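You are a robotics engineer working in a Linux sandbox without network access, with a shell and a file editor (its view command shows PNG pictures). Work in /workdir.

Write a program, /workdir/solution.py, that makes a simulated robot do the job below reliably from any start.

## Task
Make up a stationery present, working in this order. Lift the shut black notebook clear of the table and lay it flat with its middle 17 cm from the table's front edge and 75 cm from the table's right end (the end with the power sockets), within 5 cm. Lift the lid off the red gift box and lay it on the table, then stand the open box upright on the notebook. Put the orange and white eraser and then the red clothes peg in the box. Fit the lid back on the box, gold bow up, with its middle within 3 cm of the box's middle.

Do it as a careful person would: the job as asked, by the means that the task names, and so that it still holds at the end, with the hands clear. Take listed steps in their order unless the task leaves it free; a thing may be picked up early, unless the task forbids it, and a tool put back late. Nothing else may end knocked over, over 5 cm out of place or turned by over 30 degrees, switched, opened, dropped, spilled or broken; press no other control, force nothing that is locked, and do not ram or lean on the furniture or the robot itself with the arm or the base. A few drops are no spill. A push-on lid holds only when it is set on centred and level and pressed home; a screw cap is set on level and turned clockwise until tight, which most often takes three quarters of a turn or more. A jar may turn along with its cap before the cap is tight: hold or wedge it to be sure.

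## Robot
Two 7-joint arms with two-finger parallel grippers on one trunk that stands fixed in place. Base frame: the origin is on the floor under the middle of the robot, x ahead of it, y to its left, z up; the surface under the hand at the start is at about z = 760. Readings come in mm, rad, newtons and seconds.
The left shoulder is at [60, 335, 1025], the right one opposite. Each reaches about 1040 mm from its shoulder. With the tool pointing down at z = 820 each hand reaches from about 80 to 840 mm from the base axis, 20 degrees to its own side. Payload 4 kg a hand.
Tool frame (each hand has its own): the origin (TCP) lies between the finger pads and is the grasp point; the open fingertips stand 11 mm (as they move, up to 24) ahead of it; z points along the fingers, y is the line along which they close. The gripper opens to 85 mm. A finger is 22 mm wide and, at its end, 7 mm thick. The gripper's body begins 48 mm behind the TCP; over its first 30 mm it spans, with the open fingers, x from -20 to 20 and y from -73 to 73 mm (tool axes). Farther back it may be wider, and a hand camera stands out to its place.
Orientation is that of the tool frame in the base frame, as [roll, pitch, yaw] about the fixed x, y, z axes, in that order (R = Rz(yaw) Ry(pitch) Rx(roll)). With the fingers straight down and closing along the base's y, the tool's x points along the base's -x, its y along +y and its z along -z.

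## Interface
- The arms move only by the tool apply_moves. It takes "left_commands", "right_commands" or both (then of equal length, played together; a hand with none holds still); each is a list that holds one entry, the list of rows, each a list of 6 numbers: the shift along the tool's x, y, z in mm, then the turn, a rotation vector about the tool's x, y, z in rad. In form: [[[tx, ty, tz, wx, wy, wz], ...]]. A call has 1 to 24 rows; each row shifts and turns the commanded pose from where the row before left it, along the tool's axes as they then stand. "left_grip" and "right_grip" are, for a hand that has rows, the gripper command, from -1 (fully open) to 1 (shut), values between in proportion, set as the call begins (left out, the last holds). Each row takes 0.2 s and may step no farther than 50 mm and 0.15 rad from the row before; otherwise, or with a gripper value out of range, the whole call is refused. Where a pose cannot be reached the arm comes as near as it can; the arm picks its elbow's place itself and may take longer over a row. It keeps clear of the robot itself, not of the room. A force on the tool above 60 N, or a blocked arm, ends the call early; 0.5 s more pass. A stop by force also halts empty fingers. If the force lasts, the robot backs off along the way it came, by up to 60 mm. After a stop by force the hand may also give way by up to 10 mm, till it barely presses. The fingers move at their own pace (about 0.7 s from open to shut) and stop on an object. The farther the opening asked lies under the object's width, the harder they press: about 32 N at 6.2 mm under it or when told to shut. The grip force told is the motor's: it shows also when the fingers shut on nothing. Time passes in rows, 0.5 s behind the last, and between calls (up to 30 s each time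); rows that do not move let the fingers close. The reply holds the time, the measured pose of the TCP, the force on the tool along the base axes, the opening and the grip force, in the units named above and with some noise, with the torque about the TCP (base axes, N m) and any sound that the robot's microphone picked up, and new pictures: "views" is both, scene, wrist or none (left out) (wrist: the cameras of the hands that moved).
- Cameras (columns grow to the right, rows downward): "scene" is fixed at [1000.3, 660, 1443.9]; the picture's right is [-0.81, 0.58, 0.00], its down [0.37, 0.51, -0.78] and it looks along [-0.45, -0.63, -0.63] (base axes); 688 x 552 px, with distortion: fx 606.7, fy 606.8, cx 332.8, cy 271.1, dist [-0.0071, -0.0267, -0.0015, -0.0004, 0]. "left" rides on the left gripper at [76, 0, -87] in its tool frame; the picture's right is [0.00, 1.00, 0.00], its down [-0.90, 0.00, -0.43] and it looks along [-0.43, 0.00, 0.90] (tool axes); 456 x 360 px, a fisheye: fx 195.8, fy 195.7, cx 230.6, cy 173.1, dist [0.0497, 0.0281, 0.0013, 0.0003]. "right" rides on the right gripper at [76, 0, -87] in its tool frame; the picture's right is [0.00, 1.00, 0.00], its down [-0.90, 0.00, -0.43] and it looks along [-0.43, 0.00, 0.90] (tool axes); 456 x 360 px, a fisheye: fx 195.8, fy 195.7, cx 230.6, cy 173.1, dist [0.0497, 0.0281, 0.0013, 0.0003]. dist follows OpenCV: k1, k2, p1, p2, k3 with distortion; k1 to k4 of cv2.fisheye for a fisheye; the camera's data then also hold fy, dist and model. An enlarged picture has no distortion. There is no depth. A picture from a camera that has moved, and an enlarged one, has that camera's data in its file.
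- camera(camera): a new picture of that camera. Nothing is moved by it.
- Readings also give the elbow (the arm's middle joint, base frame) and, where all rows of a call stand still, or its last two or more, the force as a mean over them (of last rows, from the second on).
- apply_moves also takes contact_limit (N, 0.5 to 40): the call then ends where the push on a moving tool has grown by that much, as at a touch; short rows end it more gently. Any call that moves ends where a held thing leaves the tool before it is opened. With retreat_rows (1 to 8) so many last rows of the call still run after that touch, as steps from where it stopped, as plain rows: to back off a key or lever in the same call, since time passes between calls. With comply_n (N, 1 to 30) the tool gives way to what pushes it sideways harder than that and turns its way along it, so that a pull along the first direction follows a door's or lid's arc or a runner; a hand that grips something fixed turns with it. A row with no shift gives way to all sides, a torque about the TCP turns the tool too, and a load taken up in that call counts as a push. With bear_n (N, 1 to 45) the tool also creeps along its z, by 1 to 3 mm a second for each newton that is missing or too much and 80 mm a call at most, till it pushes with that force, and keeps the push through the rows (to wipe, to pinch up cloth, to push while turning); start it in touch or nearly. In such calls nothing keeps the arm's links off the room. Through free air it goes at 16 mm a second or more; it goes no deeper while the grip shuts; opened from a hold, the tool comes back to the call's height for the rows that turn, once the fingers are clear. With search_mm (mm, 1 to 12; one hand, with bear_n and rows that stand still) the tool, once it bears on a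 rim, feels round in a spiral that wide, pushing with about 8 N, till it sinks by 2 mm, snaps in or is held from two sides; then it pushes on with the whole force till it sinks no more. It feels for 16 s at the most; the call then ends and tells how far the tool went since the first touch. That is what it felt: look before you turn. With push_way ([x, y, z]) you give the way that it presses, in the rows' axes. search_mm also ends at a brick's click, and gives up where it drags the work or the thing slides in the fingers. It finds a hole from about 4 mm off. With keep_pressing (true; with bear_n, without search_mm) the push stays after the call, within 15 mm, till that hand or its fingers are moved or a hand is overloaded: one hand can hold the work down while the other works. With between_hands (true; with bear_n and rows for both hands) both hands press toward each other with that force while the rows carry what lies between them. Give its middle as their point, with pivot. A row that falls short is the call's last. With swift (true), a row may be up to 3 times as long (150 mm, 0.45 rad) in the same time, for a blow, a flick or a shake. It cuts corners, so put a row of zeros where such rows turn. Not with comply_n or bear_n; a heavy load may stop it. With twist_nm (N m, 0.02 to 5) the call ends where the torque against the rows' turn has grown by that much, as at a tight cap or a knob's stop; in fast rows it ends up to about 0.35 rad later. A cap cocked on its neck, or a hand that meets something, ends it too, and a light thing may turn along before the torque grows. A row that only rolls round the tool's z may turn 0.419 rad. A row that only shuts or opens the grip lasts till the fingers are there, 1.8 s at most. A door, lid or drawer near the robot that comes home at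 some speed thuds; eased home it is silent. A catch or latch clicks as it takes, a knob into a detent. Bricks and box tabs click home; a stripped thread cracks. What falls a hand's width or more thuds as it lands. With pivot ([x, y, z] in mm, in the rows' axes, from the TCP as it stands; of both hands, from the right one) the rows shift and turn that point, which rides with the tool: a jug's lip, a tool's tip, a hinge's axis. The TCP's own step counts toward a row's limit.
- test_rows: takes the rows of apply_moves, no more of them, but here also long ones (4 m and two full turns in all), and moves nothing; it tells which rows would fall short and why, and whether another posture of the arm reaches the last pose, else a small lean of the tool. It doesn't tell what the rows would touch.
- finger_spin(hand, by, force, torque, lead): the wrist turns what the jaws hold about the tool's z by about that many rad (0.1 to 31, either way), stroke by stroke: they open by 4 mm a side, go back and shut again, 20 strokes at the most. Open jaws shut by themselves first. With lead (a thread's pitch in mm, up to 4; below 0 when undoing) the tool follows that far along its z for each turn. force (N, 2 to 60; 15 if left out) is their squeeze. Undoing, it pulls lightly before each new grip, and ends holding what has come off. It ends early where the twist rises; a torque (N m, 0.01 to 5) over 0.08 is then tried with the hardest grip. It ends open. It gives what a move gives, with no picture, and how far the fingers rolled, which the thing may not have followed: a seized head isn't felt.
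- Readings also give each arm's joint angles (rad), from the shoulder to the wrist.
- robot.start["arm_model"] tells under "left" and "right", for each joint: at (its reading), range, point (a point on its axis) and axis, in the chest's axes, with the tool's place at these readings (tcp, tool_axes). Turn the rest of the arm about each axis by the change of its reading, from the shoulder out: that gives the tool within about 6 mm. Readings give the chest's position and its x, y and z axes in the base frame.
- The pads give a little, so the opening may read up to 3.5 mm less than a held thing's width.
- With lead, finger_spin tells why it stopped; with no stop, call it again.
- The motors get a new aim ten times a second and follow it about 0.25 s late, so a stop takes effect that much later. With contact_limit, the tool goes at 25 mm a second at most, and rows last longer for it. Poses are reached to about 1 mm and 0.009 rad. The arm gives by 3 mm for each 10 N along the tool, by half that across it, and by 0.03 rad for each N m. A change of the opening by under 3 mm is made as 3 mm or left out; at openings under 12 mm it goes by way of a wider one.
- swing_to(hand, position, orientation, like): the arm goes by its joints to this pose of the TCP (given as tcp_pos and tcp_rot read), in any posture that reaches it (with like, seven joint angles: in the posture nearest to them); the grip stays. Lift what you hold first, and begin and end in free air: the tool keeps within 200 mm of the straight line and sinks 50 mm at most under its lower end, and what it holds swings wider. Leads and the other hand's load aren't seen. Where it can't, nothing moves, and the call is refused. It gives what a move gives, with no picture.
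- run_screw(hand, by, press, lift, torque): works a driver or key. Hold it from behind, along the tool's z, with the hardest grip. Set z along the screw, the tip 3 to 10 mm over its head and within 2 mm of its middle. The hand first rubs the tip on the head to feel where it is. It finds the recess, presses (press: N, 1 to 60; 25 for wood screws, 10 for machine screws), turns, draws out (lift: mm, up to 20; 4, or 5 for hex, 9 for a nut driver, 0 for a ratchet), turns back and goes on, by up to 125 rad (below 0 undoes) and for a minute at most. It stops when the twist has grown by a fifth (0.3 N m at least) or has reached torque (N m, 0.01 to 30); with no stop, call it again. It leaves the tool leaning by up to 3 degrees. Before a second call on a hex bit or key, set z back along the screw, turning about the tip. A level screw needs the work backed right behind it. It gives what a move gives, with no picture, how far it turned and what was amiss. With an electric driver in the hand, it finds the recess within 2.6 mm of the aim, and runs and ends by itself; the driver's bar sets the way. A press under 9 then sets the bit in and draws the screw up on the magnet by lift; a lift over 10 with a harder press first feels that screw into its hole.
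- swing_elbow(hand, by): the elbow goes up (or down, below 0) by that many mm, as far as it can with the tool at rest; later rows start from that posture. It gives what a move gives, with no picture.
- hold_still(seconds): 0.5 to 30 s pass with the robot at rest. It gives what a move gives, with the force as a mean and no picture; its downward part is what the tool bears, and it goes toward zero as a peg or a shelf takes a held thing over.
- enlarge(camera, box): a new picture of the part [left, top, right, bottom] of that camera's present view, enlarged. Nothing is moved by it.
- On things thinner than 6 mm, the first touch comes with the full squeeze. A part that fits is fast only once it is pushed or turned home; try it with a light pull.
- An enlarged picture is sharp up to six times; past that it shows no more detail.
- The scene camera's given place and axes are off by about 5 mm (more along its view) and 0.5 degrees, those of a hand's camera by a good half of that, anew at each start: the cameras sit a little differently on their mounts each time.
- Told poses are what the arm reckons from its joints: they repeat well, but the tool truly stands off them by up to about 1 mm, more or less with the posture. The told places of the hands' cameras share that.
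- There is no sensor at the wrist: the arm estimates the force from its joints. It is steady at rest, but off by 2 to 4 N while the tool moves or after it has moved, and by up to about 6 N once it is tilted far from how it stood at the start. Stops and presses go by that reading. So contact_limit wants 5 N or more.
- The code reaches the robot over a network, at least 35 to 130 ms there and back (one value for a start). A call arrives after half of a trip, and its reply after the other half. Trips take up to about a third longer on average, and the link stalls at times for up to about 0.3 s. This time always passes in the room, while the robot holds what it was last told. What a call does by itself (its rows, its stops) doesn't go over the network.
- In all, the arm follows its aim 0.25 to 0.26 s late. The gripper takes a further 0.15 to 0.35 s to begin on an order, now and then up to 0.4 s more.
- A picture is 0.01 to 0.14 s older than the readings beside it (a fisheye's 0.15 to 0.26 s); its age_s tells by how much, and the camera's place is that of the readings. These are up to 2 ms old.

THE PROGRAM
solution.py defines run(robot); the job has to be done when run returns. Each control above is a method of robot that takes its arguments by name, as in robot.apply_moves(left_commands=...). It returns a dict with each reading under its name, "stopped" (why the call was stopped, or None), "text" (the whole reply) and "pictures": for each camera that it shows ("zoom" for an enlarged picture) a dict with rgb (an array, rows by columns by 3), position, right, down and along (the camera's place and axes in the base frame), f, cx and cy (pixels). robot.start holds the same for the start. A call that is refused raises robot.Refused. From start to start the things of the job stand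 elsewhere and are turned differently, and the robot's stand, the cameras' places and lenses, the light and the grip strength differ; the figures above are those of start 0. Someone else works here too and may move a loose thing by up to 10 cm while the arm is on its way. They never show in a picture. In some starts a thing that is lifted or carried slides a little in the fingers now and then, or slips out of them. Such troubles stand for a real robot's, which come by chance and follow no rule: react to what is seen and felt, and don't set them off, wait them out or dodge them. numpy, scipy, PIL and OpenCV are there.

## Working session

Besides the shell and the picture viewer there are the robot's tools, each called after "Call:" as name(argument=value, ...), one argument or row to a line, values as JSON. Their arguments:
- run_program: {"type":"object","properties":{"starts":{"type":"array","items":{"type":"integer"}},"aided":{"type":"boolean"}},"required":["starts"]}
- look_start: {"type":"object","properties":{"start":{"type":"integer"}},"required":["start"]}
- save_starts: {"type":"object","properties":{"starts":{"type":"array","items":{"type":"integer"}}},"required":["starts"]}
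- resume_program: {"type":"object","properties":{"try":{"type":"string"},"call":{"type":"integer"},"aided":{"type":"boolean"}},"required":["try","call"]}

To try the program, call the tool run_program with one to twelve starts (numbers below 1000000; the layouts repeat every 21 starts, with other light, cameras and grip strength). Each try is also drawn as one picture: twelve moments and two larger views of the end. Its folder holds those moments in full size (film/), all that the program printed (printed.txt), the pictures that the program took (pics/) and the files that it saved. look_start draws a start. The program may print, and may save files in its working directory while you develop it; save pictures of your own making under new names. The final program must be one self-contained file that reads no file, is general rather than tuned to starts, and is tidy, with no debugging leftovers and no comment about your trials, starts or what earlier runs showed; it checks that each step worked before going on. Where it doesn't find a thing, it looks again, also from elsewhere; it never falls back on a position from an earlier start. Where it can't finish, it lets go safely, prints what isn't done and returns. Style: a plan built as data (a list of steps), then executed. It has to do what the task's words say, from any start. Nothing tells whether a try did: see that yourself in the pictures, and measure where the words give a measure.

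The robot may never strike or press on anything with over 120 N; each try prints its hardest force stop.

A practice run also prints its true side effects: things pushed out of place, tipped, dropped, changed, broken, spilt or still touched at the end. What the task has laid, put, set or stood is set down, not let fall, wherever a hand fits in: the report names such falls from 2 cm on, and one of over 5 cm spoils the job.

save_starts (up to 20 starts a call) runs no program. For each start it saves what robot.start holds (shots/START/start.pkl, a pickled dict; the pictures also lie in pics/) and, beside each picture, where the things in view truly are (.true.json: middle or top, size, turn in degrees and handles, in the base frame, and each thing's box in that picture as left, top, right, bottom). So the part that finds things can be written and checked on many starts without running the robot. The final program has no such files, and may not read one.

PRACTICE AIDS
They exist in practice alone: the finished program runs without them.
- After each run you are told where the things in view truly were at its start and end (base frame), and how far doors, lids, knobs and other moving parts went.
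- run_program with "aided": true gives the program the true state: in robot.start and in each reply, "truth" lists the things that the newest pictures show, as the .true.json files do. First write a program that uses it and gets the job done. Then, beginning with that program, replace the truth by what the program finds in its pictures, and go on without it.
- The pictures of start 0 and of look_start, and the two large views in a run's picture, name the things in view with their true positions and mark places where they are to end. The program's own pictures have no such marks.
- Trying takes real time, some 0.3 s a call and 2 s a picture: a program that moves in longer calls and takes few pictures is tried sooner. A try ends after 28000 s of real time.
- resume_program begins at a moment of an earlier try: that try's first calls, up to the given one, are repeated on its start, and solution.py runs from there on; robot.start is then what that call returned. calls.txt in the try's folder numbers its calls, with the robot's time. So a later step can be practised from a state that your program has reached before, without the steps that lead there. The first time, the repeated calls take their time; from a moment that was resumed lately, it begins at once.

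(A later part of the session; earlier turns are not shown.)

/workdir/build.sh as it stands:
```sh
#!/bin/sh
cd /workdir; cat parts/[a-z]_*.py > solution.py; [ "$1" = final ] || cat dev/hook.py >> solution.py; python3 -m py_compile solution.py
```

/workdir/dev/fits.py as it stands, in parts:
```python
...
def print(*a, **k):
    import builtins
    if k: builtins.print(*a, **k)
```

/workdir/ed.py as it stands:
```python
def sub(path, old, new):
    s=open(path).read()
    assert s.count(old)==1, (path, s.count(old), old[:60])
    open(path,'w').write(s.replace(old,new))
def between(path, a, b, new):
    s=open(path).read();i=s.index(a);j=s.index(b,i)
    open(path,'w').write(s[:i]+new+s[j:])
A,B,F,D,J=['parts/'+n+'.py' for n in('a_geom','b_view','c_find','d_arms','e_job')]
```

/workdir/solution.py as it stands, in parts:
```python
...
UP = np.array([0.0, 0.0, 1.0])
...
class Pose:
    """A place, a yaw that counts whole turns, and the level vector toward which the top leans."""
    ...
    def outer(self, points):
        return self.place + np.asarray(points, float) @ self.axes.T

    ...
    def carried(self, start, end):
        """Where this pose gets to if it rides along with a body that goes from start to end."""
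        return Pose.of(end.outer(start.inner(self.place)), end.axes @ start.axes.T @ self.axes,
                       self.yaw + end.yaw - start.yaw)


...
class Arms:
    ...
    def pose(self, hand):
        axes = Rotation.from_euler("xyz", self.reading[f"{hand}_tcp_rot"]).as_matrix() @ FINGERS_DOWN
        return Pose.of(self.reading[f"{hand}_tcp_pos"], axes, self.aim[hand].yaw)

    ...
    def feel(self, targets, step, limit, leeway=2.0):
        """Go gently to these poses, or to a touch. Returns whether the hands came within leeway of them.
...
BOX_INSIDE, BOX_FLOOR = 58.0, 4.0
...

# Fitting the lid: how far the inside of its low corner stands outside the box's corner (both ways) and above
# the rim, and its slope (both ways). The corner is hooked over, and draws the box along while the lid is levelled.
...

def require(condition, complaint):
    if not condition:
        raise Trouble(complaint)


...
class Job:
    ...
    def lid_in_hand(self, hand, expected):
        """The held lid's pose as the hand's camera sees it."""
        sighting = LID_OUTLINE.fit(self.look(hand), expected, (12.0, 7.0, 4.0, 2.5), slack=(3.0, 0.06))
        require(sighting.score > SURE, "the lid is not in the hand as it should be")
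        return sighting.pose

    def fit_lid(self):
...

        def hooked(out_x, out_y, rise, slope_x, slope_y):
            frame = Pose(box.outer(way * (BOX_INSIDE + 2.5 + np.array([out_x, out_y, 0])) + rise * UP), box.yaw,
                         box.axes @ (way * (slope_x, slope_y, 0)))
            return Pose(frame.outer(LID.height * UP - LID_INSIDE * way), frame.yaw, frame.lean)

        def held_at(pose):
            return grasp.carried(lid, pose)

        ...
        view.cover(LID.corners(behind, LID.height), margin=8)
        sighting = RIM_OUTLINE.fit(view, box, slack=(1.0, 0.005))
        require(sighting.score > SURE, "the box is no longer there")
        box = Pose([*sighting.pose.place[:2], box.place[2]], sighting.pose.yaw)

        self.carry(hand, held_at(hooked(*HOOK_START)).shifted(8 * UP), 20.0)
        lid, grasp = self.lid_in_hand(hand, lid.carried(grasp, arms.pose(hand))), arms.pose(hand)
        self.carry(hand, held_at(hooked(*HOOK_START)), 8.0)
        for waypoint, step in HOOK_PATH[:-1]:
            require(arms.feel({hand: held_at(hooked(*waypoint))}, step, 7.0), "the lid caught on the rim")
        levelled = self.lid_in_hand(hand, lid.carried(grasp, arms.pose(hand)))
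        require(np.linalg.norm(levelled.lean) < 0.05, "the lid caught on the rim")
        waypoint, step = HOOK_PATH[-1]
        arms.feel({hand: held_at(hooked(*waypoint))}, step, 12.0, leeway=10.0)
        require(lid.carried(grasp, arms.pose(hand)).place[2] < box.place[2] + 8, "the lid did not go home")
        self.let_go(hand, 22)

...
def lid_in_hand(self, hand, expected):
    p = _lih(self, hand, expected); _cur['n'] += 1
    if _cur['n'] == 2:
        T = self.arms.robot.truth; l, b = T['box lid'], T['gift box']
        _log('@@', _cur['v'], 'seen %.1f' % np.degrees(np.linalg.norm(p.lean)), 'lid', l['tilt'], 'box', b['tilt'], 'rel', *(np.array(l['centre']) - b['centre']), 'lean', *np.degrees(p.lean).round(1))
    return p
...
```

Call:
run_program(
  starts=[61,74,16,9,14],
  aided=true,
)

```text
start 61: the program ran to its end; ended at 2449 s after 1456 calls; force stops 0; side effects: none; picture: runs/023_start61/film.png
truly, at the start (base frame, mm): notebook middle [485.0, -516.0, 766.0], turned 76.0 degrees; front strip top [490.0, -100.0, 760.0], turned -90.0 degrees; box lid middle [630.0, 50.0, 822.0], turned -90.0 degrees; craft table middle [795.0, -100.0, 380.0], turned -90.0 degrees; gift box middle [630.0, 50.0, 791.0], turned -90.0 degrees; eraser middle [704.0, -228.0, 766.0], turned 172.0 degrees; clothes peg middle [516.0, 50.0, 764.0], turned -134.0 degrees; red clothes peg leg middle [518.0, 43.0, 764.0], turned to -0.0 degrees (shut 0.0, open 15.0)
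truly, at the end (base frame, mm): notebook middle [538.0, -173.0, 766.0], turned 90.0 degrees; front strip top [490.0, -100.0, 760.0], turned -90.0 degrees; box lid middle [655.0, 79.0, 786.0], turned -90.0 degrees; craft table middle [795.0, -100.0, 380.0], turned -90.0 degrees; gift box middle [545.0, -175.0, 804.0], turned -90.0 degrees; eraser middle [704.0, -228.0, 766.0], turned 172.0 degrees; clothes peg middle [516.0, 50.0, 764.0], turned -134.0 degrees; red clothes peg leg middle [518.0, 43.0, 764.0], turned to -0.0 degrees (shut 0.0, open 15.0); glitter bauble middle [799.0, -263.0, 775.0], turned 41.0 degrees; frosted craft berry middle [838.0, -189.0, 768.0], turned -104.0 degrees; gold fir sprig middle [863.0, -31.0, 834.0], turned -138.0 degrees; glue gun switch middle [756.0, -351.0, 782.0], turned to 12.0 degrees (shut -12.0, open 12.0); wooden star middle [822.0, -244.0, 765.0], turned -170.0 degrees; glitter bauble middle [859.0, -178.0, 775.0], turned 173.0 degrees; hot glue stick middle [797.0, -357.0, 834.0], turned 11.0 degrees; mirror bauble middle [894.0, -57.0, 834.0], turned 140.0 degrees
truly, parts that move: red clothes peg leg turns from 0 (shut) to 15 (open) degrees: -0 at the start, -0 to -0 on the way, -0 at the end; glue gun switch turns from -12 (shut) to 12 (open) degrees: 12 at the start, 12 to 12 on the way, 12 at the end; glue gun trigger turns from 0 (shut) to 20 (open) degrees: -0 at the start, -0 to -0 on the way, -0 at the end; glue gun stand turns from 55 (shut) to 0 (open) degrees: -0 at the start, -0 to -0 on the way, -0 at the end

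start 74: the program ran to its end; ended at 2481 s after 1481 calls; force stops 0; side effects: none; picture: runs/023_start74/film.png
truly, at the start (base frame, mm): notebook middle [547.0, -560.0, 766.0], turned -163.0 degrees; front strip top [490.0, -100.0, 760.0], turned -90.0 degrees; box lid middle [630.0, 50.0, 822.0], turned -90.0 degrees; craft table middle [795.0, -100.0, 380.0], turned -90.0 degrees; gift box middle [630.0, 50.0, 791.0], turned -90.0 degrees; eraser middle [688.0, -173.0, 766.0], turned 74.0 degrees; clothes peg middle [511.0, 179.0, 764.0], turned 164.0 degrees; red clothes peg leg middle [505.0, 174.0, 764.0], turned to -0.0 degrees (shut 0.0, open 15.0); glue gun switch middle [756.0, -351.0, 782.0], turned to 12.0 degrees (shut -12.0, open 12.0); hot glue stick middle [797.0, -357.0, 834.0], turned 11.0 degrees; glue gun feed collar middle [821.0, -352.0, 822.0], slid to -0.0 (shut 0.0, open 4.0); glitter bauble middle [799.0, -263.0, 775.0], turned 41.0 degrees; glue gun middle [808.0, -355.0, 800.0], turned 11.0 degrees; glue gun trigger middle [814.0, -354.0, 788.0], turned to -0.0 degrees (shut 0.0, open 20.0)
truly, at the end (base frame, mm): notebook middle [540.0, -169.0, 766.0], turned -180.0 degrees; front strip top [490.0, -100.0, 760.0], turned -90.0 degrees; box lid middle [606.0, 51.0, 786.0], turned -86.0 degrees; craft table middle [795.0, -100.0, 380.0], turned -90.0 degrees; gift box middle [548.0, -179.0, 804.0], turned -87.0 degrees; eraser middle [688.0, -173.0, 766.0], turned 74.0 degrees; clothes peg middle [511.0, 179.0, 764.0], turned 164.0 degrees; glitter bauble middle [799.0, -263.0, 775.0], turned 41.0 degrees; red clothes peg leg middle [505.0, 174.0, 764.0], turned to -0.0 degrees (shut 0.0, open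 15.0); frosted craft berry middle [838.0, -189.0, 768.0], turned -104.0 degrees; glue gun switch middle [756.0, -351.0, 782.0], turned to 12.0 degrees (shut -12.0, open 12.0); gold fir sprig middle [863.0, -31.0, 834.0], turned -138.0 degrees; wooden star middle [822.0, -244.0, 765.0], turned -170.0 degrees; glitter bauble middle [859.0, -178.0, 775.0], turned 173.0 degrees; hot glue stick middle [797.0, -357.0, 834.0], turned 11.0 degrees; frosted craft berry middle [859.0, -223.0, 768.0], turned -29.0 degrees
truly, parts that move: red clothes peg leg turns from 0 (shut) to 15 (open) degrees: -0 at the start, -0 to -0 on the way, -0 at the end; glue gun switch turns from -12 (shut) to 12 (open) degrees: 12 at the start, 12 to 12 on the way, 12 at the end; glue gun feed collar slides from 0 (shut) to 4 (open) mm: -0 at the start, -0 to -0 on the way, -0 at the end; glue gun trigger turns from 0 (shut) to 20 (open) degrees: -0 at the start, -0 to -0 on the way, -0 at the end; glue gun stand turns from 55 (shut) to 0 (open) degrees: -0 at the start, -0 to -0 on the way, -0 at the end

start 16: the program ran to its end; ended at 2580 s after 1532 calls; force stops 0; side effects: gift box lid was dropped, not set down; box lid was let fall 8 cm into its place; picture: runs/023_start16/film.png
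truly, at the start (base frame, mm): notebook middle [562.0, -287.0, 766.0], turned 111.0 degrees; front strip top [540.0, -100.0, 760.0], turned -90.0 degrees; box lid middle [680.0, 50.0, 822.0], turned -90.0 degrees; craft table middle [845.0, -100.0, 380.0], turned -90.0 degrees; gift box middle [680.0, 50.0, 791.0], turned -90.0 degrees; eraser middle [699.0, -338.0, 766.0], turned 146.0 degrees; clothes peg middle [539.0, 117.0, 764.0], turned 42.0 degrees; red clothes peg leg middle [538.0, 124.0, 764.0], turned to -0.0 degrees (shut 0.0, open 15.0); glue gun switch middle [806.0, -351.0, 782.0], turned to 12.0 degrees (shut -12.0, open 12.0)
truly, at the end (base frame, mm): notebook middle [588.0, -172.0, 766.0], turned 90.0 degrees; front strip top [540.0, -100.0, 760.0], turned -90.0 degrees; box lid middle [663.0, 95.0, 786.0], turned -91.0 degrees; craft table middle [845.0, -100.0, 380.0], turned -90.0 degrees; gift box middle [586.0, -170.0, 804.0], turned -90.0 degrees; eraser middle [699.0, -338.0, 766.0], turned 146.0 degrees; clothes peg middle [539.0, 117.0, 764.0], turned 42.0 degrees; red clothes peg leg middle [538.0, 124.0, 764.0], turned to -0.0 degrees (shut 0.0, open 15.0); glitter bauble middle [849.0, -263.0, 775.0], turned 41.0 degrees; frosted craft berry middle [888.0, -189.0, 768.0], turned -104.0 degrees; gold fir sprig middle [913.0, -31.0, 834.0], turned -138.0 degrees; glue gun switch middle [806.0, -351.0, 782.0], turned to 12.0 degrees (shut -12.0, open 12.0); wooden star middle [872.0, -244.0, 765.0], turned -170.0 degrees; glitter bauble middle [909.0, -178.0, 775.0], turned 173.0 degrees; hot glue stick middle [847.0, -357.0, 834.0], turned 11.0 degrees; mirror bauble middle [944.0, -57.0, 834.0], turned 140.0 degrees
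truly, parts that move: red clothes peg leg turns from 0 (shut) to 15 (open) degrees: -0 at the start, -0 to -0 on the way, -0 at the end; glue gun switch turns from -12 (shut) to 12 (open) degrees: 12 at the start, 12 to 12 on the way, 12 at the end; glue gun feed collar slides from 0 (shut) to 4 (open) mm: -0 at the start, -0 to -0 on the way, -0 at the end; glue gun trigger turns from 0 (shut) to 20 (open) degrees: -0 at the start, -0 to -0 on the way, -0 at the end; glue gun stand turns from 55 (shut) to 0 (open) degrees: -0 at the start, -0 to -0 on the way, -0 at the end

start 9: the program ran to its end; ended at 2049 s after 1235 calls; force stops 0; side effects: none; picture: runs/023_start9/film.png
truly, at the start (base frame, mm): notebook middle [472.0, -198.0, 766.0], turned 76.0 degrees; front strip top [490.0, -100.0, 760.0], turned -90.0 degrees; box lid middle [630.0, 50.0, 822.0], turned -90.0 degrees; craft table middle [795.0, -100.0, 380.0], turned -90.0 degrees; gift box middle [630.0, 50.0, 791.0], turned -90.0 degrees; eraser middle [638.0, -300.0, 766.0], turned 122.0 degrees; clothes peg middle [515.0, 316.0, 764.0], turned -99.0 degrees; red clothes peg leg middle [521.0, 312.0, 764.0], turned to -0.0 degrees (shut 0.0, open 15.0)
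truly, at the end (base frame, mm): notebook middle [539.0, -166.0, 766.0], turned 90.0 degrees; front strip top [490.0, -100.0, 760.0], turned -90.0 degrees; box lid middle [623.0, 20.0, 786.0], turned -90.0 degrees; craft table middle [795.0, -100.0, 380.0], turned -90.0 degrees; gift box middle [538.0, -164.0, 804.0], turned -90.0 degrees; eraser middle [638.0, -300.0, 766.0], turned 122.0 degrees; clothes peg middle [515.0, 316.0, 764.0], turned -99.0 degrees; glitter bauble middle [799.0, -263.0, 775.0], turned 41.0 degrees; gold fir sprig middle [863.0, -30.0, 834.0], turned -138.0 degrees; frosted craft berry middle [838.0, -188.0, 768.0], turned -104.0 degrees; wooden star middle [822.0, -244.0, 765.0], turned -170.0 degrees; glue gun switch middle [756.0, -351.0, 782.0], turned to 12.0 degrees (shut -12.0, open 12.0); glitter bauble middle [859.0, -177.0, 775.0], turned 173.0 degrees; mirror bauble middle [894.0, -57.0, 834.0], turned 140.0 degrees; hot glue stick middle [797.0, -357.0, 834.0], turned 11.0 degrees; frosted craft berry middle [859.0, -223.0, 768.0], turned -29.0 degrees
truly, parts that move: red clothes peg leg turns from 0 (shut) to 15 (open) degrees: -0 at the start, -0 to -0 on the way, -0 at the end; glue gun switch turns from -12 (shut) to 12 (open) degrees: 12 at the start, 12 to 12 on the way, 12 at the end; glue gun trigger turns from 0 (shut) to 20 (open) degrees: -0 at the start, -0 to -0 on the way, -0 at the end

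start 14: the program ran to its end; ended at 2593 s after 1512 calls; force stops 0; side effects: none; picture: runs/023_start14/film.png
truly, at the start (base frame, mm): notebook middle [483.0, -391.0, 766.0], turned 28.0 degrees; front strip top [490.0, -50.0, 760.0], turned -90.0 degrees; box lid middle [630.0, 100.0, 822.0], turned -90.0 degrees; craft table middle [795.0, -50.0, 380.0], turned -90.0 degrees; gift box middle [630.0, 100.0, 791.0], turned -90.0 degrees; eraser middle [718.0, -199.0, 766.0], turned -113.0 degrees; clothes peg middle [516.0, 235.0, 764.0], turned 99.0 degrees; red clothes peg leg middle [509.0, 238.0, 764.0], turned to -0.0 degrees (shut 0.0, open 15.0)
truly, at the end (base frame, mm): notebook middle [532.0, -116.0, 766.0], turned 0.0 degrees; front strip top [490.0, -50.0, 760.0], turned -90.0 degrees; box lid middle [615.0, 78.0, 786.0], turned -90.0 degrees; craft table middle [795.0, -50.0, 380.0], turned -90.0 degrees; gift box middle [543.0, -122.0, 804.0], turned -91.0 degrees; eraser middle [718.0, -199.0, 766.0], turned -113.0 degrees; clothes peg middle [516.0, 235.0, 764.0], turned 99.0 degrees; red clothes peg leg middle [509.0, 238.0, 764.0], turned to -0.0 degrees (shut 0.0, open 15.0); glitter bauble middle [799.0, -213.0, 775.0], turned 41.0 degrees; frosted craft berry middle [838.0, -139.0, 768.0], turned -104.0 degrees; gold fir sprig middle [863.0, 19.0, 834.0], turned -138.0 degrees; glue gun switch middle [756.0, -301.0, 782.0], turned to 12.0 degrees (shut -12.0, open 12.0); wooden star middle [822.0, -194.0, 765.0], turned -170.0 degrees; glitter bauble middle [859.0, -128.0, 775.0], turned 173.0 degrees; hot glue stick middle [797.0, -307.0, 834.0], turned 11.0 degrees; mirror bauble middle [894.0,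 -7.0, 834.0], turned 140.0 degrees
truly, parts that move: red clothes peg leg turns from 0 (shut) to 15 (open) degrees: -0 at the start, -0 to -0 on the way, -0 at the end; glue gun trigger turns from 0 (shut) to 20 (open) degrees: -0 at the start, -0 to -0 on the way, -0 at the end; glue gun switch turns from -12 (shut) to 12 (open) degrees: 12 at the start, 12 to 12 on the way, 12 at the end; glue gun stand turns from 55 (shut) to 0 (open) degrees: -0 at the start, -0 to -0 on the way, -0 at the end
```

```bash
cd /workdir; cat > t14.py <<'E'
import glob,sys,collections,numpy as np
R=collections.defaultdict(list);Fa=collections.Counter()
for d in sorted(glob.glob('runs/'+sys.argv[1]+'_start*')):
    for l in open(d+'/log.txt'):
        w=l.split()
        if l.startswith('@@ fail'):Fa[(w[2],d[9:],' '.join(w[3:9]))]+=1
        elif l.startswith('@@') and w[1]!='done':R[w[1]].append([float(x) for x in (w[3],w[5],w[7],w[9],w[10],w[11],w[13],w[14])])
for k,v in R.items():
    v=np.array(v);print(k,len(v),'lid tilt',np.bincount(v[:,1].astype(int)),'box',np.bincount(v[:,2].astype(int)),'rel',v[:,3:6].mean(0).round(1),'z max',v[:,5].max(),'seen',np.sort(v[:,0])[-8:],'lean',np.median(v[:,6:],0))
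for k,n in sorted(Fa.items()):print(k,n)
E
python3 t14.py 023; grep -h recover runs/023_start*/log.txt | sort | uniq -c
```

```text
A 36 lid tilt [ 5 17  9  5] box [36] rel [ 0.8 -0.  45.4] z max 47.0 seen [1.2 1.2 1.4 1.4 2.3 2.5 2.6 2.7] lean [-0.75  0.  ]
B 33 lid tilt [ 4 22  4  3] box [33] rel [ 0.5 -0.5 45.7] z max 48.0 seen [1.3 1.3 1.4 1.5 1.5 1.7 2.7 4.2] lean [-0.7  0. ]
C 37 lid tilt [ 6 20  9  2] box [37] rel [ 0.7 -0.1 45.5] z max 47.0 seen [1.6 1.6 1.6 1.7 1.7 1.7 2.1 2.1] lean [-0.8  0. ]
D 37 lid tilt [ 3 24  7  0  1  1  0  1] box [36  0  0  1] rel [ 1.   0.2 45.5] z max 47.0 seen [1.4 1.7 1.8 2.2 2.2 2.6 2.8 6.3] lean [-0.6  0. ]
('A', 'start61', 'stopped in row 7 (left hand):') 1
('A', 'start9', 'stopped in row 7 (left hand):') 2
('A', 'start9', 'stopped in row 9 (left hand):') 1
('B', 'start16', 'stopped in row 4 (left hand):') 1
('B', 'start61', 'stopped in row 1 (left hand):') 1
('B', 'start61', 'stopped in row 4 (left hand):') 1
('B', 'start61', 'stopped in row 7 (left hand):') 1
('B', 'start9', 'stopped in row 5 (left hand):') 1
('B', 'start9', 'stopped in row 6 (left hand):') 1
('B', 'start9', 'stopped in row 9 (left hand):') 1
('B', 'start9', 'the lid caught on the rim') 1
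('C', 'start74', 'the lid caught on the rim') 1
('C', 'start9', 'stopped in row 5 (left hand):') 1
('C', 'start9', 'stopped in row 6 (left hand):') 1
('D', 'start16', 'stopped in row 9 (left hand):') 1
('D', 'start61', 'the lid caught on the rim') 1
('D', 'start74', 'stopped in row 4 (left hand):') 1
('D', 'start9', 'stopped in row 3 (left hand):') 1
      1 !! recover stopped in row 1 (left hand): the held thing left the tool; the commanded pose is now the measured one
      2 !! recover stopped in row 11 (left hand): the held thing left the tool; the commanded pose is now the measured one
      1 !! recover stopped in row 12 (left hand): the held thing left the tool; the commanded pose is now the measured one
      1 !! recover stopped in row 13 (left hand): the held thing left the tool; the commanded pose is now the measured one
      2 !! recover stopped in row 14 (left hand): the held thing left the tool; the commanded pose is now the measured one
      1 !! recover stopped in row 3 (left hand): the held thing left the tool; the commanded pose is now the measured one
      4 !! recover stopped in row 4 (left hand): the held thing left the tool; the commanded pose is now the measured one
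      2 !! recover stopped in row 5 (left hand): the held thing left the tool; the commanded pose is now the measured one
      3 !! recover stopped in row 6 (left hand): the held thing left the tool; the commanded pose is now the measured one
      4 !! recover stopped in row 7 (left hand): the held thing left the tool; the commanded pose is now the measured one
      3 !! recover stopped in row 9 (left hand): the held thing left the tool; the commanded pose is now the measured one
      3 !! recover the lid caught on the rim
      3 !! recover what was held has slipped out
```

```bash
cd /workdir; grep -n -E "@@ fail|recover" runs/023_start16/log.txt | cut -c1-130; wc -l runs/023_start16/log.txt; tail -28 runs/023_start16/log.txt | grep -v " fit 0.00.* 822" | cut -c1-210; echo; grep -B3 "caught on the rim" runs/023_start*/log.txt | grep -E "@@ [A-D]|stopped" | cut -c1-200
```

```text
755:@@ fail D stopped in row 9 (left hand): the held thing left the tool; the commanded pose is now the measured one
756:!! recover stopped in row 9 (left hand): the held thing left the tool; the commanded pose is now the measured one
1361:!! recover stopped in row 12 (left hand): the held thing left the tool; the commanded pose is now the measured one
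1484:!! recover stopped in row 14 (left hand): the held thing left the tool; the commanded pose is now the measured one
2177:!! recover what was held has slipped out
2344:@@ fail B stopped in row 4 (left hand): the held thing left the tool; the commanded pose is now the measured one
2345:!! recover stopped in row 4 (left hand): the held thing left the tool; the commanded pose is now the measured one
2862 runs/023_start16/log.txt
    see lid 0.76 [662.7  95.2 788.3] yaw 89.8 lean [-0.9  0.8]
== -> True {'left': array([ 1.4, -1.5,  6.4]), 'right': array([-2.1, -2.9,  4. ])} [ 416.6 -922.6  760.     0. ]
  1518 t2562 apply {'left_grip': -0.41} l [ 592 -112  936] F[-2  4  0] w60.5 
  1519 camera {'camera': 'left'}
    see gift box 1.00 [ 608.4 -178.9  836.5] yaw 6.4 lean [-0.8 -0.8]
== stand the box on the notebook
  1520 t2563 apply {'left_grip': -0.41} l [ 601 -112  934] F[0 1 0] w60.5 
  1521 camera {'camera': 'left'}
    see gift box 1.00 [ 608.1 -179.2  836.4] yaw 6.5 lean [-0.6 -1.1]
  1522 t2565 apply {'left_grip': 0.29} l [ 549 -186  890] F[ 0  5 -1] w30.4 
  1523 camera {'camera': 'left'}
    see gift box 1.00 [ 607.4 -178.9  834.6] yaw 6.1 lean [-2.2  0. ]
  1524 t2568 apply {'contact_limit': 6.0} l [ 549 -186  832] F[0 4 1] w30.4 
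  1525 t2570 apply {'left_grip': 1.0} l [ 549 -186  833] F[0 3 0] w2.8 
  1526 t2572 apply {} l [ 549 -185  862] F[1 2 0] w2.8 
  1527 t2573 apply {} l [ 527 -170  863] F[-2  2  0] w2.8 
  1528 t2575 apply {'contact_limit': 6.0} l [ 527 -170  832] F[-1  2  3] w2.8 stopped in row 7 (left hand): the force on the tool changed by as much
  1529 t2577 apply {'left_grip': 0.37} l [ 527 -170  832] F[-1  2  2] w26.9 
  1530 t2579 apply {} l [ 527 -170  891] F[0 1 0] w26.9 
  1531 t2580 apply {'left_grip': -0.41} l [ 583 -106  936] F[0 1 0] w60.0 
  1532 camera {'camera': 'left'}
    see gift box 1.00 [ 586.4 -169.7  835.7] yaw 90.2 lean [-0.5 -0.1]
== -> True {'left': array([ 1.4, -1.5,  6.4]), 'right': array([-2.1, -2.9,  4. ])} [ 416.6 -922.6  760.     0. ]

runs/023_start61/log.txt-@@ D seen 6.3 lid 7 box 3 rel 1.0 4.0 47.0 lean -0.2 6.3
runs/023_start74/log.txt-  1458 t2441 apply {'contact_limit': 7.0} l [ 544 -174  893] F[-4  0  2] w16.3 stopped in row 10 (left hand): the force on the tool changed by as muc
runs/023_start74/log.txt-  1459 t2443 apply {'contact_limit': 7.0} l [ 546 -176  890] F[-4 -1  1] w16.3 stopped in row 8 (left hand): the force on the tool changed by as much
runs/023_start9/log.txt-@@ B seen 4.2 lid 3 box 0 rel 0.0 -2.0 45.0 lean -0.0 -4.2
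```

```bash
cd /workdir; for f in $(grep -l "recover what was held" runs/023_start*/log.txt); do echo "## $f"; grep -B6 -A7 "recover what was held" $f | grep -v -E " fit 0.00.* 822|camera" | sed -E 's/ +/ /g; s/apply //' | cut -c1-170; done; sed -n '752,760p;1358,1367p;1481,1490p;2341,2350p' runs/023_start16/log.txt | grep -v -E " fit 0.00.* 822|camera|@@" | sed -E 's/ +/ /g; s/apply //' | cut -c1-110
```

```text
## runs/023_start16/log.txt
 see lid 0.94 [ 598.6 -174.7 838.7] yaw 90.0 lean [-0.6 -0.5]
 1158 t1958 {'contact_limit': 6.0} l [ 598 -170 864] F[-1 1 3] w44.9 
 1159 t1960 {'left_grip': 1.0} l [ 598 -170 865] F[-1 2 3] w17.9 
 1160 t1962 {} l [ 598 -170 911] F[-1 3 1] w17.9 
 1161 t1965 {} l [665 112 911] F[-2 1 2] w17.9 
 1162 t1967 {'contact_limit': 6.0} l [666 112 870] F[0 2 3] w0.0 stopped in row 7 (left hand): the held thing left the tool; the comman
!! recover what was held has slipped out
 1163 t1969 {'left_grip': 0.67} l [666 112 870] F[0 2 3] w14.0 
 1164 t1971 {} l [666 111 916] F[-2 3 1] w14.0 
 1165 t1973 {'left_grip': -0.41} l [666 168 941] F[-2 2 2] w60.0 
## runs/023_start61/log.txt
 see lid 0.94 [ 547.7 -178.2 836.4] yaw 89.4 lean [-1.5 1.8]
 162 t305 {'contact_limit': 6.0} l [ 547 -175 864] F[-2 -1 1] w44.9 
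 163 t308 {'left_grip': 1.0} l [ 547 -175 864] F[-2 -1 1] w18.2 
 164 t310 {} l [ 548 -175 910] F[-2 0 -2] w18.2 
 165 t313 {} l [652 76 912] F[-2 -2 2] w18.2 
 166 t316 {'contact_limit': 6.0} l [652 76 861] F[-1 -1 3] w0.0 stopped in row 9 (left hand): the held thing left the tool; the comman
!! recover what was held has slipped out
 167 t318 {'left_grip': 0.67} l [652 76 861] F[-1 -1 3] w13.9 
 168 t319 {} l [653 76 907] F[ 1 -1 1] w13.9 
 169 t321 {'left_grip': -0.41} l [653 134 940] F[-1 -1 1] w60.4 
 see lid 0.94 [651.6 75.4 787.8] yaw 90.5 lean [-1.4 2.8]
 171 t323 {'left_grip': -0.41} l [ 611 326 1003] F[-2 -3 1] w60.4 
## runs/023_start9/log.txt
 see lid 0.90 [ 551.6 -175. 838.2] yaw 89.5 lean [-0.4 1.1]
 1026 t1697 {'contact_limit': 6.0} l [ 552 -171 865] F[ 1 -2 0] w45.6 
 1027 t1699 {'left_grip': 1.0} l [ 552 -171 865] F[ 1 -2 0] w18.1 
 1028 t1701 {} l [ 552 -171 911] F[ 0 -2 0] w18.1 
 1029 t1704 {} l [620 29 911] F[ 0 -4 -1] w18.1 
 1030 t1707 {'contact_limit': 6.0} l [620 29 844] F[ 1 -2 1] w0.0 stopped in row 12 (left hand): the held thing left the tool; the comma
!! recover what was held has slipped out
 1031 t1709 {'left_grip': 0.67} l [620 29 845] F[ 1 -2 1] w14.1 
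 1032 t1711 {} l [620 28 890] F[ 0 -3 -1] w14.1 
 1033 t1712 {'left_grip': -0.41} l [620 86 940] F[ 0 -3 -1] w60.5 
 see lid 0.97 [618.9 29.5 789.1] yaw 91.1 lean [-0.3 1.2]
 1035 t1715 {'left_grip': -0.41} l [ 580 279 1003] F[ 1 -1 1] w60.5 
 405 t702 {'contact_limit': 6.0} l [664 103 817] F[-2 2 0] w45.5 
 406 t704 {'left_grip': 1.0} l [664 103 817] F[-3 2 1] w17.9 
 407 t707 {} l [664 103 914] F[1 3 0] w0.0 stopped in row 9 (left hand): the held thing left the tool; the com
!! recover stopped in row 9 (left hand): the held thing left the tool; the commanded pose is now the measured 
 408 t709 {'left_grip': 0.67} l [664 103 914] F[1 3 0] w14.0 
 409 t711 {} l [664 103 959] F[-1 0 0] w14.0 
 410 t712 {'left_grip': -0.41} l [664 161 890] F[-1 2 1] w60.0 
 721 t1224 {'left_grip': 1.0} l [ 605 -176 865] F[-2 2 2] w17.9 
 722 t1226 {} l [ 605 -176 911] F[0 1 0] w17.9 
 723 t1229 {} l [658 78 912] F[-1 1 2] w0.0 stopped in row 12 (left hand): the held thing left the tool; the c
!! recover stopped in row 12 (left hand): the held thing left the tool; the commanded pose is now the measured
 724 t1231 {'left_grip': 0.67} l [658 78 912] F[1 2 2] w14.0 
 725 t1232 {} l [657 78 957] F[ 0 1 -1] w14.0 
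 726 t1234 {'left_grip': -0.41} l [658 134 940] F[0 3 0] w60.5 
 789 t1339 {'left_grip': 1.0} l [ 595 -171 866] F[-1 2 2] w17.9 
 790 t1341 {} l [ 595 -172 912] F[0 1 2] w17.9 
 791 t1344 {} l [662 104 912] F[0 1 3] w0.0 stopped in row 14 (left hand): the held thing left the tool; the c
!! recover stopped in row 14 (left hand): the held thing left the tool; the commanded pose is now the measured
 792 t1346 {'left_grip': 0.67} l [662 104 912] F[0 1 3] w14.0 
 793 t1348 {} l [662 103 957] F[-1 2 2] w14.0 
 794 t1350 {'left_grip': -0.41} l [662 161 940] F[-1 2 1] w60.5 
 fit 0.00 [ 586.5 -170.3 835. ] yaw 90.1 lean [0. 0.] -> 1.00 [ 587.6 -168.2 835. ] yaw 90.2 lean [-0. -0.1]
 1245 t2111 {} l [582 -76 918] F[-2 2 0] w0.0 stopped in row 4 (left hand): the held thing left the tool; the 
!! recover stopped in row 4 (left hand): the held thing left the tool; the commanded pose is now the measured 
 1246 t2113 {'left_grip': 0.67} l [582 -77 918] F[-2 2 0] w14.0 
 1247 t2115 {} l [582 -76 963] F[-1 3 2] w14.0 
 1248 t2116 {'left_grip': -0.41} l [584 -20 890] F[0 2 0] w60.0 
 see lid 0.90 [585.3 -41.6 788.2] yaw 92.2 lean [-2.1 1.7]
```

```bash
cd /workdir; python3 - <<'E'
import re,collections
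for s in (16,9,61):
    w=None;zs=[];cl=collections.Counter()
    for l in open(f'runs/023_start{s}/log.txt'):
        m=re.match(r"\s+(\d+) t\d+ apply (\{.*?\}) l \[(.*?)\] F\[.*?\] w(\S+)",l)
        if not m:continue
        z=int(m[3].split()[2]);nw=float(m[4])
        if w is not None and 1<w<27 and nw>w+5 and 'left_grip' in m[2] and abs(w-14)>.5:zs.append(z)
        if w is not None and 12<w<22 and 1<nw<w-1.2:print(s,m[1],'narrowed',w,nw,z)
        w=nw
    print(s,sorted(collections.Counter(zs).items()))
E
grep -n -i -E "fall|drop|thud|sound" runs/023_start16/log.txt | sed -E 's/ +/ /g' | cut -c1-40,130-260 | head; sed -n '405,409p' runs/023_start16/calls.txt | cut -c1-200
```

```text
16 92 narrowed 17.9 16.3 926
16 115 narrowed 17.9 16.3 912
16 447 narrowed 17.9 16.3 817
16 631 narrowed 17.9 16.3 910
16 765 narrowed 17.9 16.1 914
16 820 narrowed 17.9 16.3 925
16 1006 narrowed 17.9 16.3 926
16 1263 narrowed 17.9 16.3 926
16 1494 narrowed 17.9 16.3 898
16 [(815, 4), (816, 19), (817, 6), (818, 1), (825, 1), (832, 9), (833, 5), (849, 1), (863, 2), (865, 4), (866, 14), (867, 8), (876, 2), (936, 11), (937, 2), (938, 1), (953, 1)]
9 283 narrowed 18.1 16.4 926
9 588 narrowed 18.1 16.4 911
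9 708 narrowed 18.1 16.4 914
9 748 narrowed 18.1 16.4 914
9 937 narrowed 18.1 16.4 818
9 [(816, 11), (817, 10), (818, 2), (826, 1), (831, 1), (832, 6), (833, 1), (862, 3), (864, 2), (865, 6), (866, 9), (867, 2), (932, 1), (938, 7), (939, 1)]
61 73 narrowed 18.2 16.5 899
61 193 narrowed 18.2 16.8 914
61 294 narrowed 18.2 16.8 882
61 403 narrowed 18.2 16.5 912
61 591 narrowed 18.2 16.5 914
61 776 narrowed 18.2 16.5 911
61 806 narrowed 18.2 16.8 926
61 1010 narrowed 18.2 15.8 914
61 1091 narrowed 18.2 10.9 915
61 1223 narrowed 18.2 16.8 911
61 1396 narrowed 18.2 16.5 911
61 [(816, 11), (817, 12), (818, 3), (821, 1), (823, 1), (831, 1), (832, 7), (833, 1), (835, 1), (836, 1), (854, 1), (862, 3), (863, 5), (864, 3), (865, 4), (866, 7), (867, 2), (870, 1), (874, 1), (878, 1), (937, 1), (938, 6), (939, 2), (942, 1), (960, 1)]
1360: 723 t1229 apply {} l [658 78 912] rd: thud
405 702.3 s apply_moves
406 704.5 s apply_moves
407 707.0 s apply_moves
408 709.3 s apply_moves
409 710.9 s apply_moves
```

```bash
cd /workdir; python3 - <<'E'
from ed import *
between(J,"# Fitting the lid:","def require(",'''# Fitting the lid: how far the inside of its low corner stands outside the box's corner (both ways) and above the
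# rim, and its slope; on the path also the length of a row. The corner is hooked over the box's, and draws the box
# along while the lid is levelled, which keeps the far sides clear of the rim.
HOOK_START = (5.0, 5.0, 12.0, 0.125)
HOOK_PATH = [((5.0, 5.0, -11.0, 0.125), 4.0), ((-1.5, 5.0, -11.0, 0.125), 2.0),
             ((-1.5, -1.0, -11.0, 0.125), 2.0), ((-6.0, -5.5, -11.0, 0.0), 1.2)]
HOOK_END = (-5.0, -4.5, -30.0, 0.0)


''')
sub(J,'''        def hooked(out_x, out_y, rise, slope_x, slope_y):
            frame = Pose(box.outer(way * (BOX_INSIDE + 2.5 + np.array([out_x, out_y, 0])) + rise * UP), box.yaw,
                         box.axes @ (way * (slope_x, slope_y, 0)))
''','''        def hooked(out_x, out_y, rise, slope):
            frame = Pose(box.outer(way * (BOX_INSIDE + 2.5 + np.array([out_x, out_y, 0])) + rise * UP), box.yaw,
                         slope * (box.axes @ way))
''')
between(J,"        for waypoint, step in HOOK_PATH[:-1]:","        require(lid.carried(grasp, arms.pose(hand)).place[2] <",'''        for waypoint, step in HOOK_PATH:
            require(arms.feel({hand: held_at(hooked(*waypoint))}, step, 7.0), "the lid caught on the rim")
        lid, grasp = self.lid_in_hand(hand, lid.carried(grasp, arms.pose(hand))), arms.pose(hand)
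        require(np.linalg.norm(lid.lean) < 0.05, "the lid caught on the rim")
        arms.feel({hand: held_at(hooked(*HOOK_END))}, 4.0, 12.0, leeway=10.0)
''')
E
./build.sh; sed -n '/def fit_lid/,/def lid_is_fitted/p' solution.py
```

```text
    def fit_lid(self):
        arms, box = self.arms, self.known[BOX]
        hand, grasp, lid = self.take_lid(self.settled(LID))
        box = box.turned(SIDE[hand] * QUARTER + wrap(box.yaw, QUARTER) - box.yaw)
        way = np.sign(box.inner(shoulder(hand))) * (1, 1, 0)

        def hooked(out_x, out_y, rise, slope):
            frame = Pose(box.outer(way * (BOX_INSIDE + 2.5 + np.array([out_x, out_y, 0])) + rise * UP), box.yaw,
                         slope * (box.axes @ way))
            return Pose(frame.outer(LID.height * UP - LID_INSIDE * way), frame.yaw, frame.lean)

        def held_at(pose):
            return grasp.carried(lid, pose)

        behind = Pose(box.outer([150, 0, LID.height + 22]), box.yaw)
        self.carry(hand, grasp.at_height(held_at(behind).place[2]), 15.0)
        self.carry(hand, held_at(behind))
        view = self.look(hand)
        view.cover(LID.corners(behind, LID.height), margin=8)
        sighting = RIM_OUTLINE.fit(view, box, slack=(1.0, 0.005))
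        require(sighting.score > SURE, "the box is no longer there")
        box = Pose([*sighting.pose.place[:2], box.place[2]], sighting.pose.yaw)

        self.carry(hand, held_at(hooked(*HOOK_START)).shifted(8 * UP), 20.0)
        lid, grasp = self.lid_in_hand(hand, lid.carried(grasp, arms.pose(hand))), arms.pose(hand)
        self.carry(hand, held_at(hooked(*HOOK_START)), 8.0)
        for waypoint, step in HOOK_PATH:
            require(arms.feel({hand: held_at(hooked(*waypoint))}, step, 7.0), "the lid caught on the rim")
        lid, grasp = self.lid_in_hand(hand, lid.carried(grasp, arms.pose(hand))), arms.pose(hand)
        require(np.linalg.norm(lid.lean) < 0.05, "the lid caught on the rim")
        arms.feel({hand: held_at(hooked(*HOOK_END))}, 4.0, 12.0, leeway=10.0)
        require(lid.carried(grasp, arms.pose(hand)).place[2] < box.place[2] + 8, "the lid did not go home")
        self.let_go(hand, 22)

    def lid_is_fitted(self):
```

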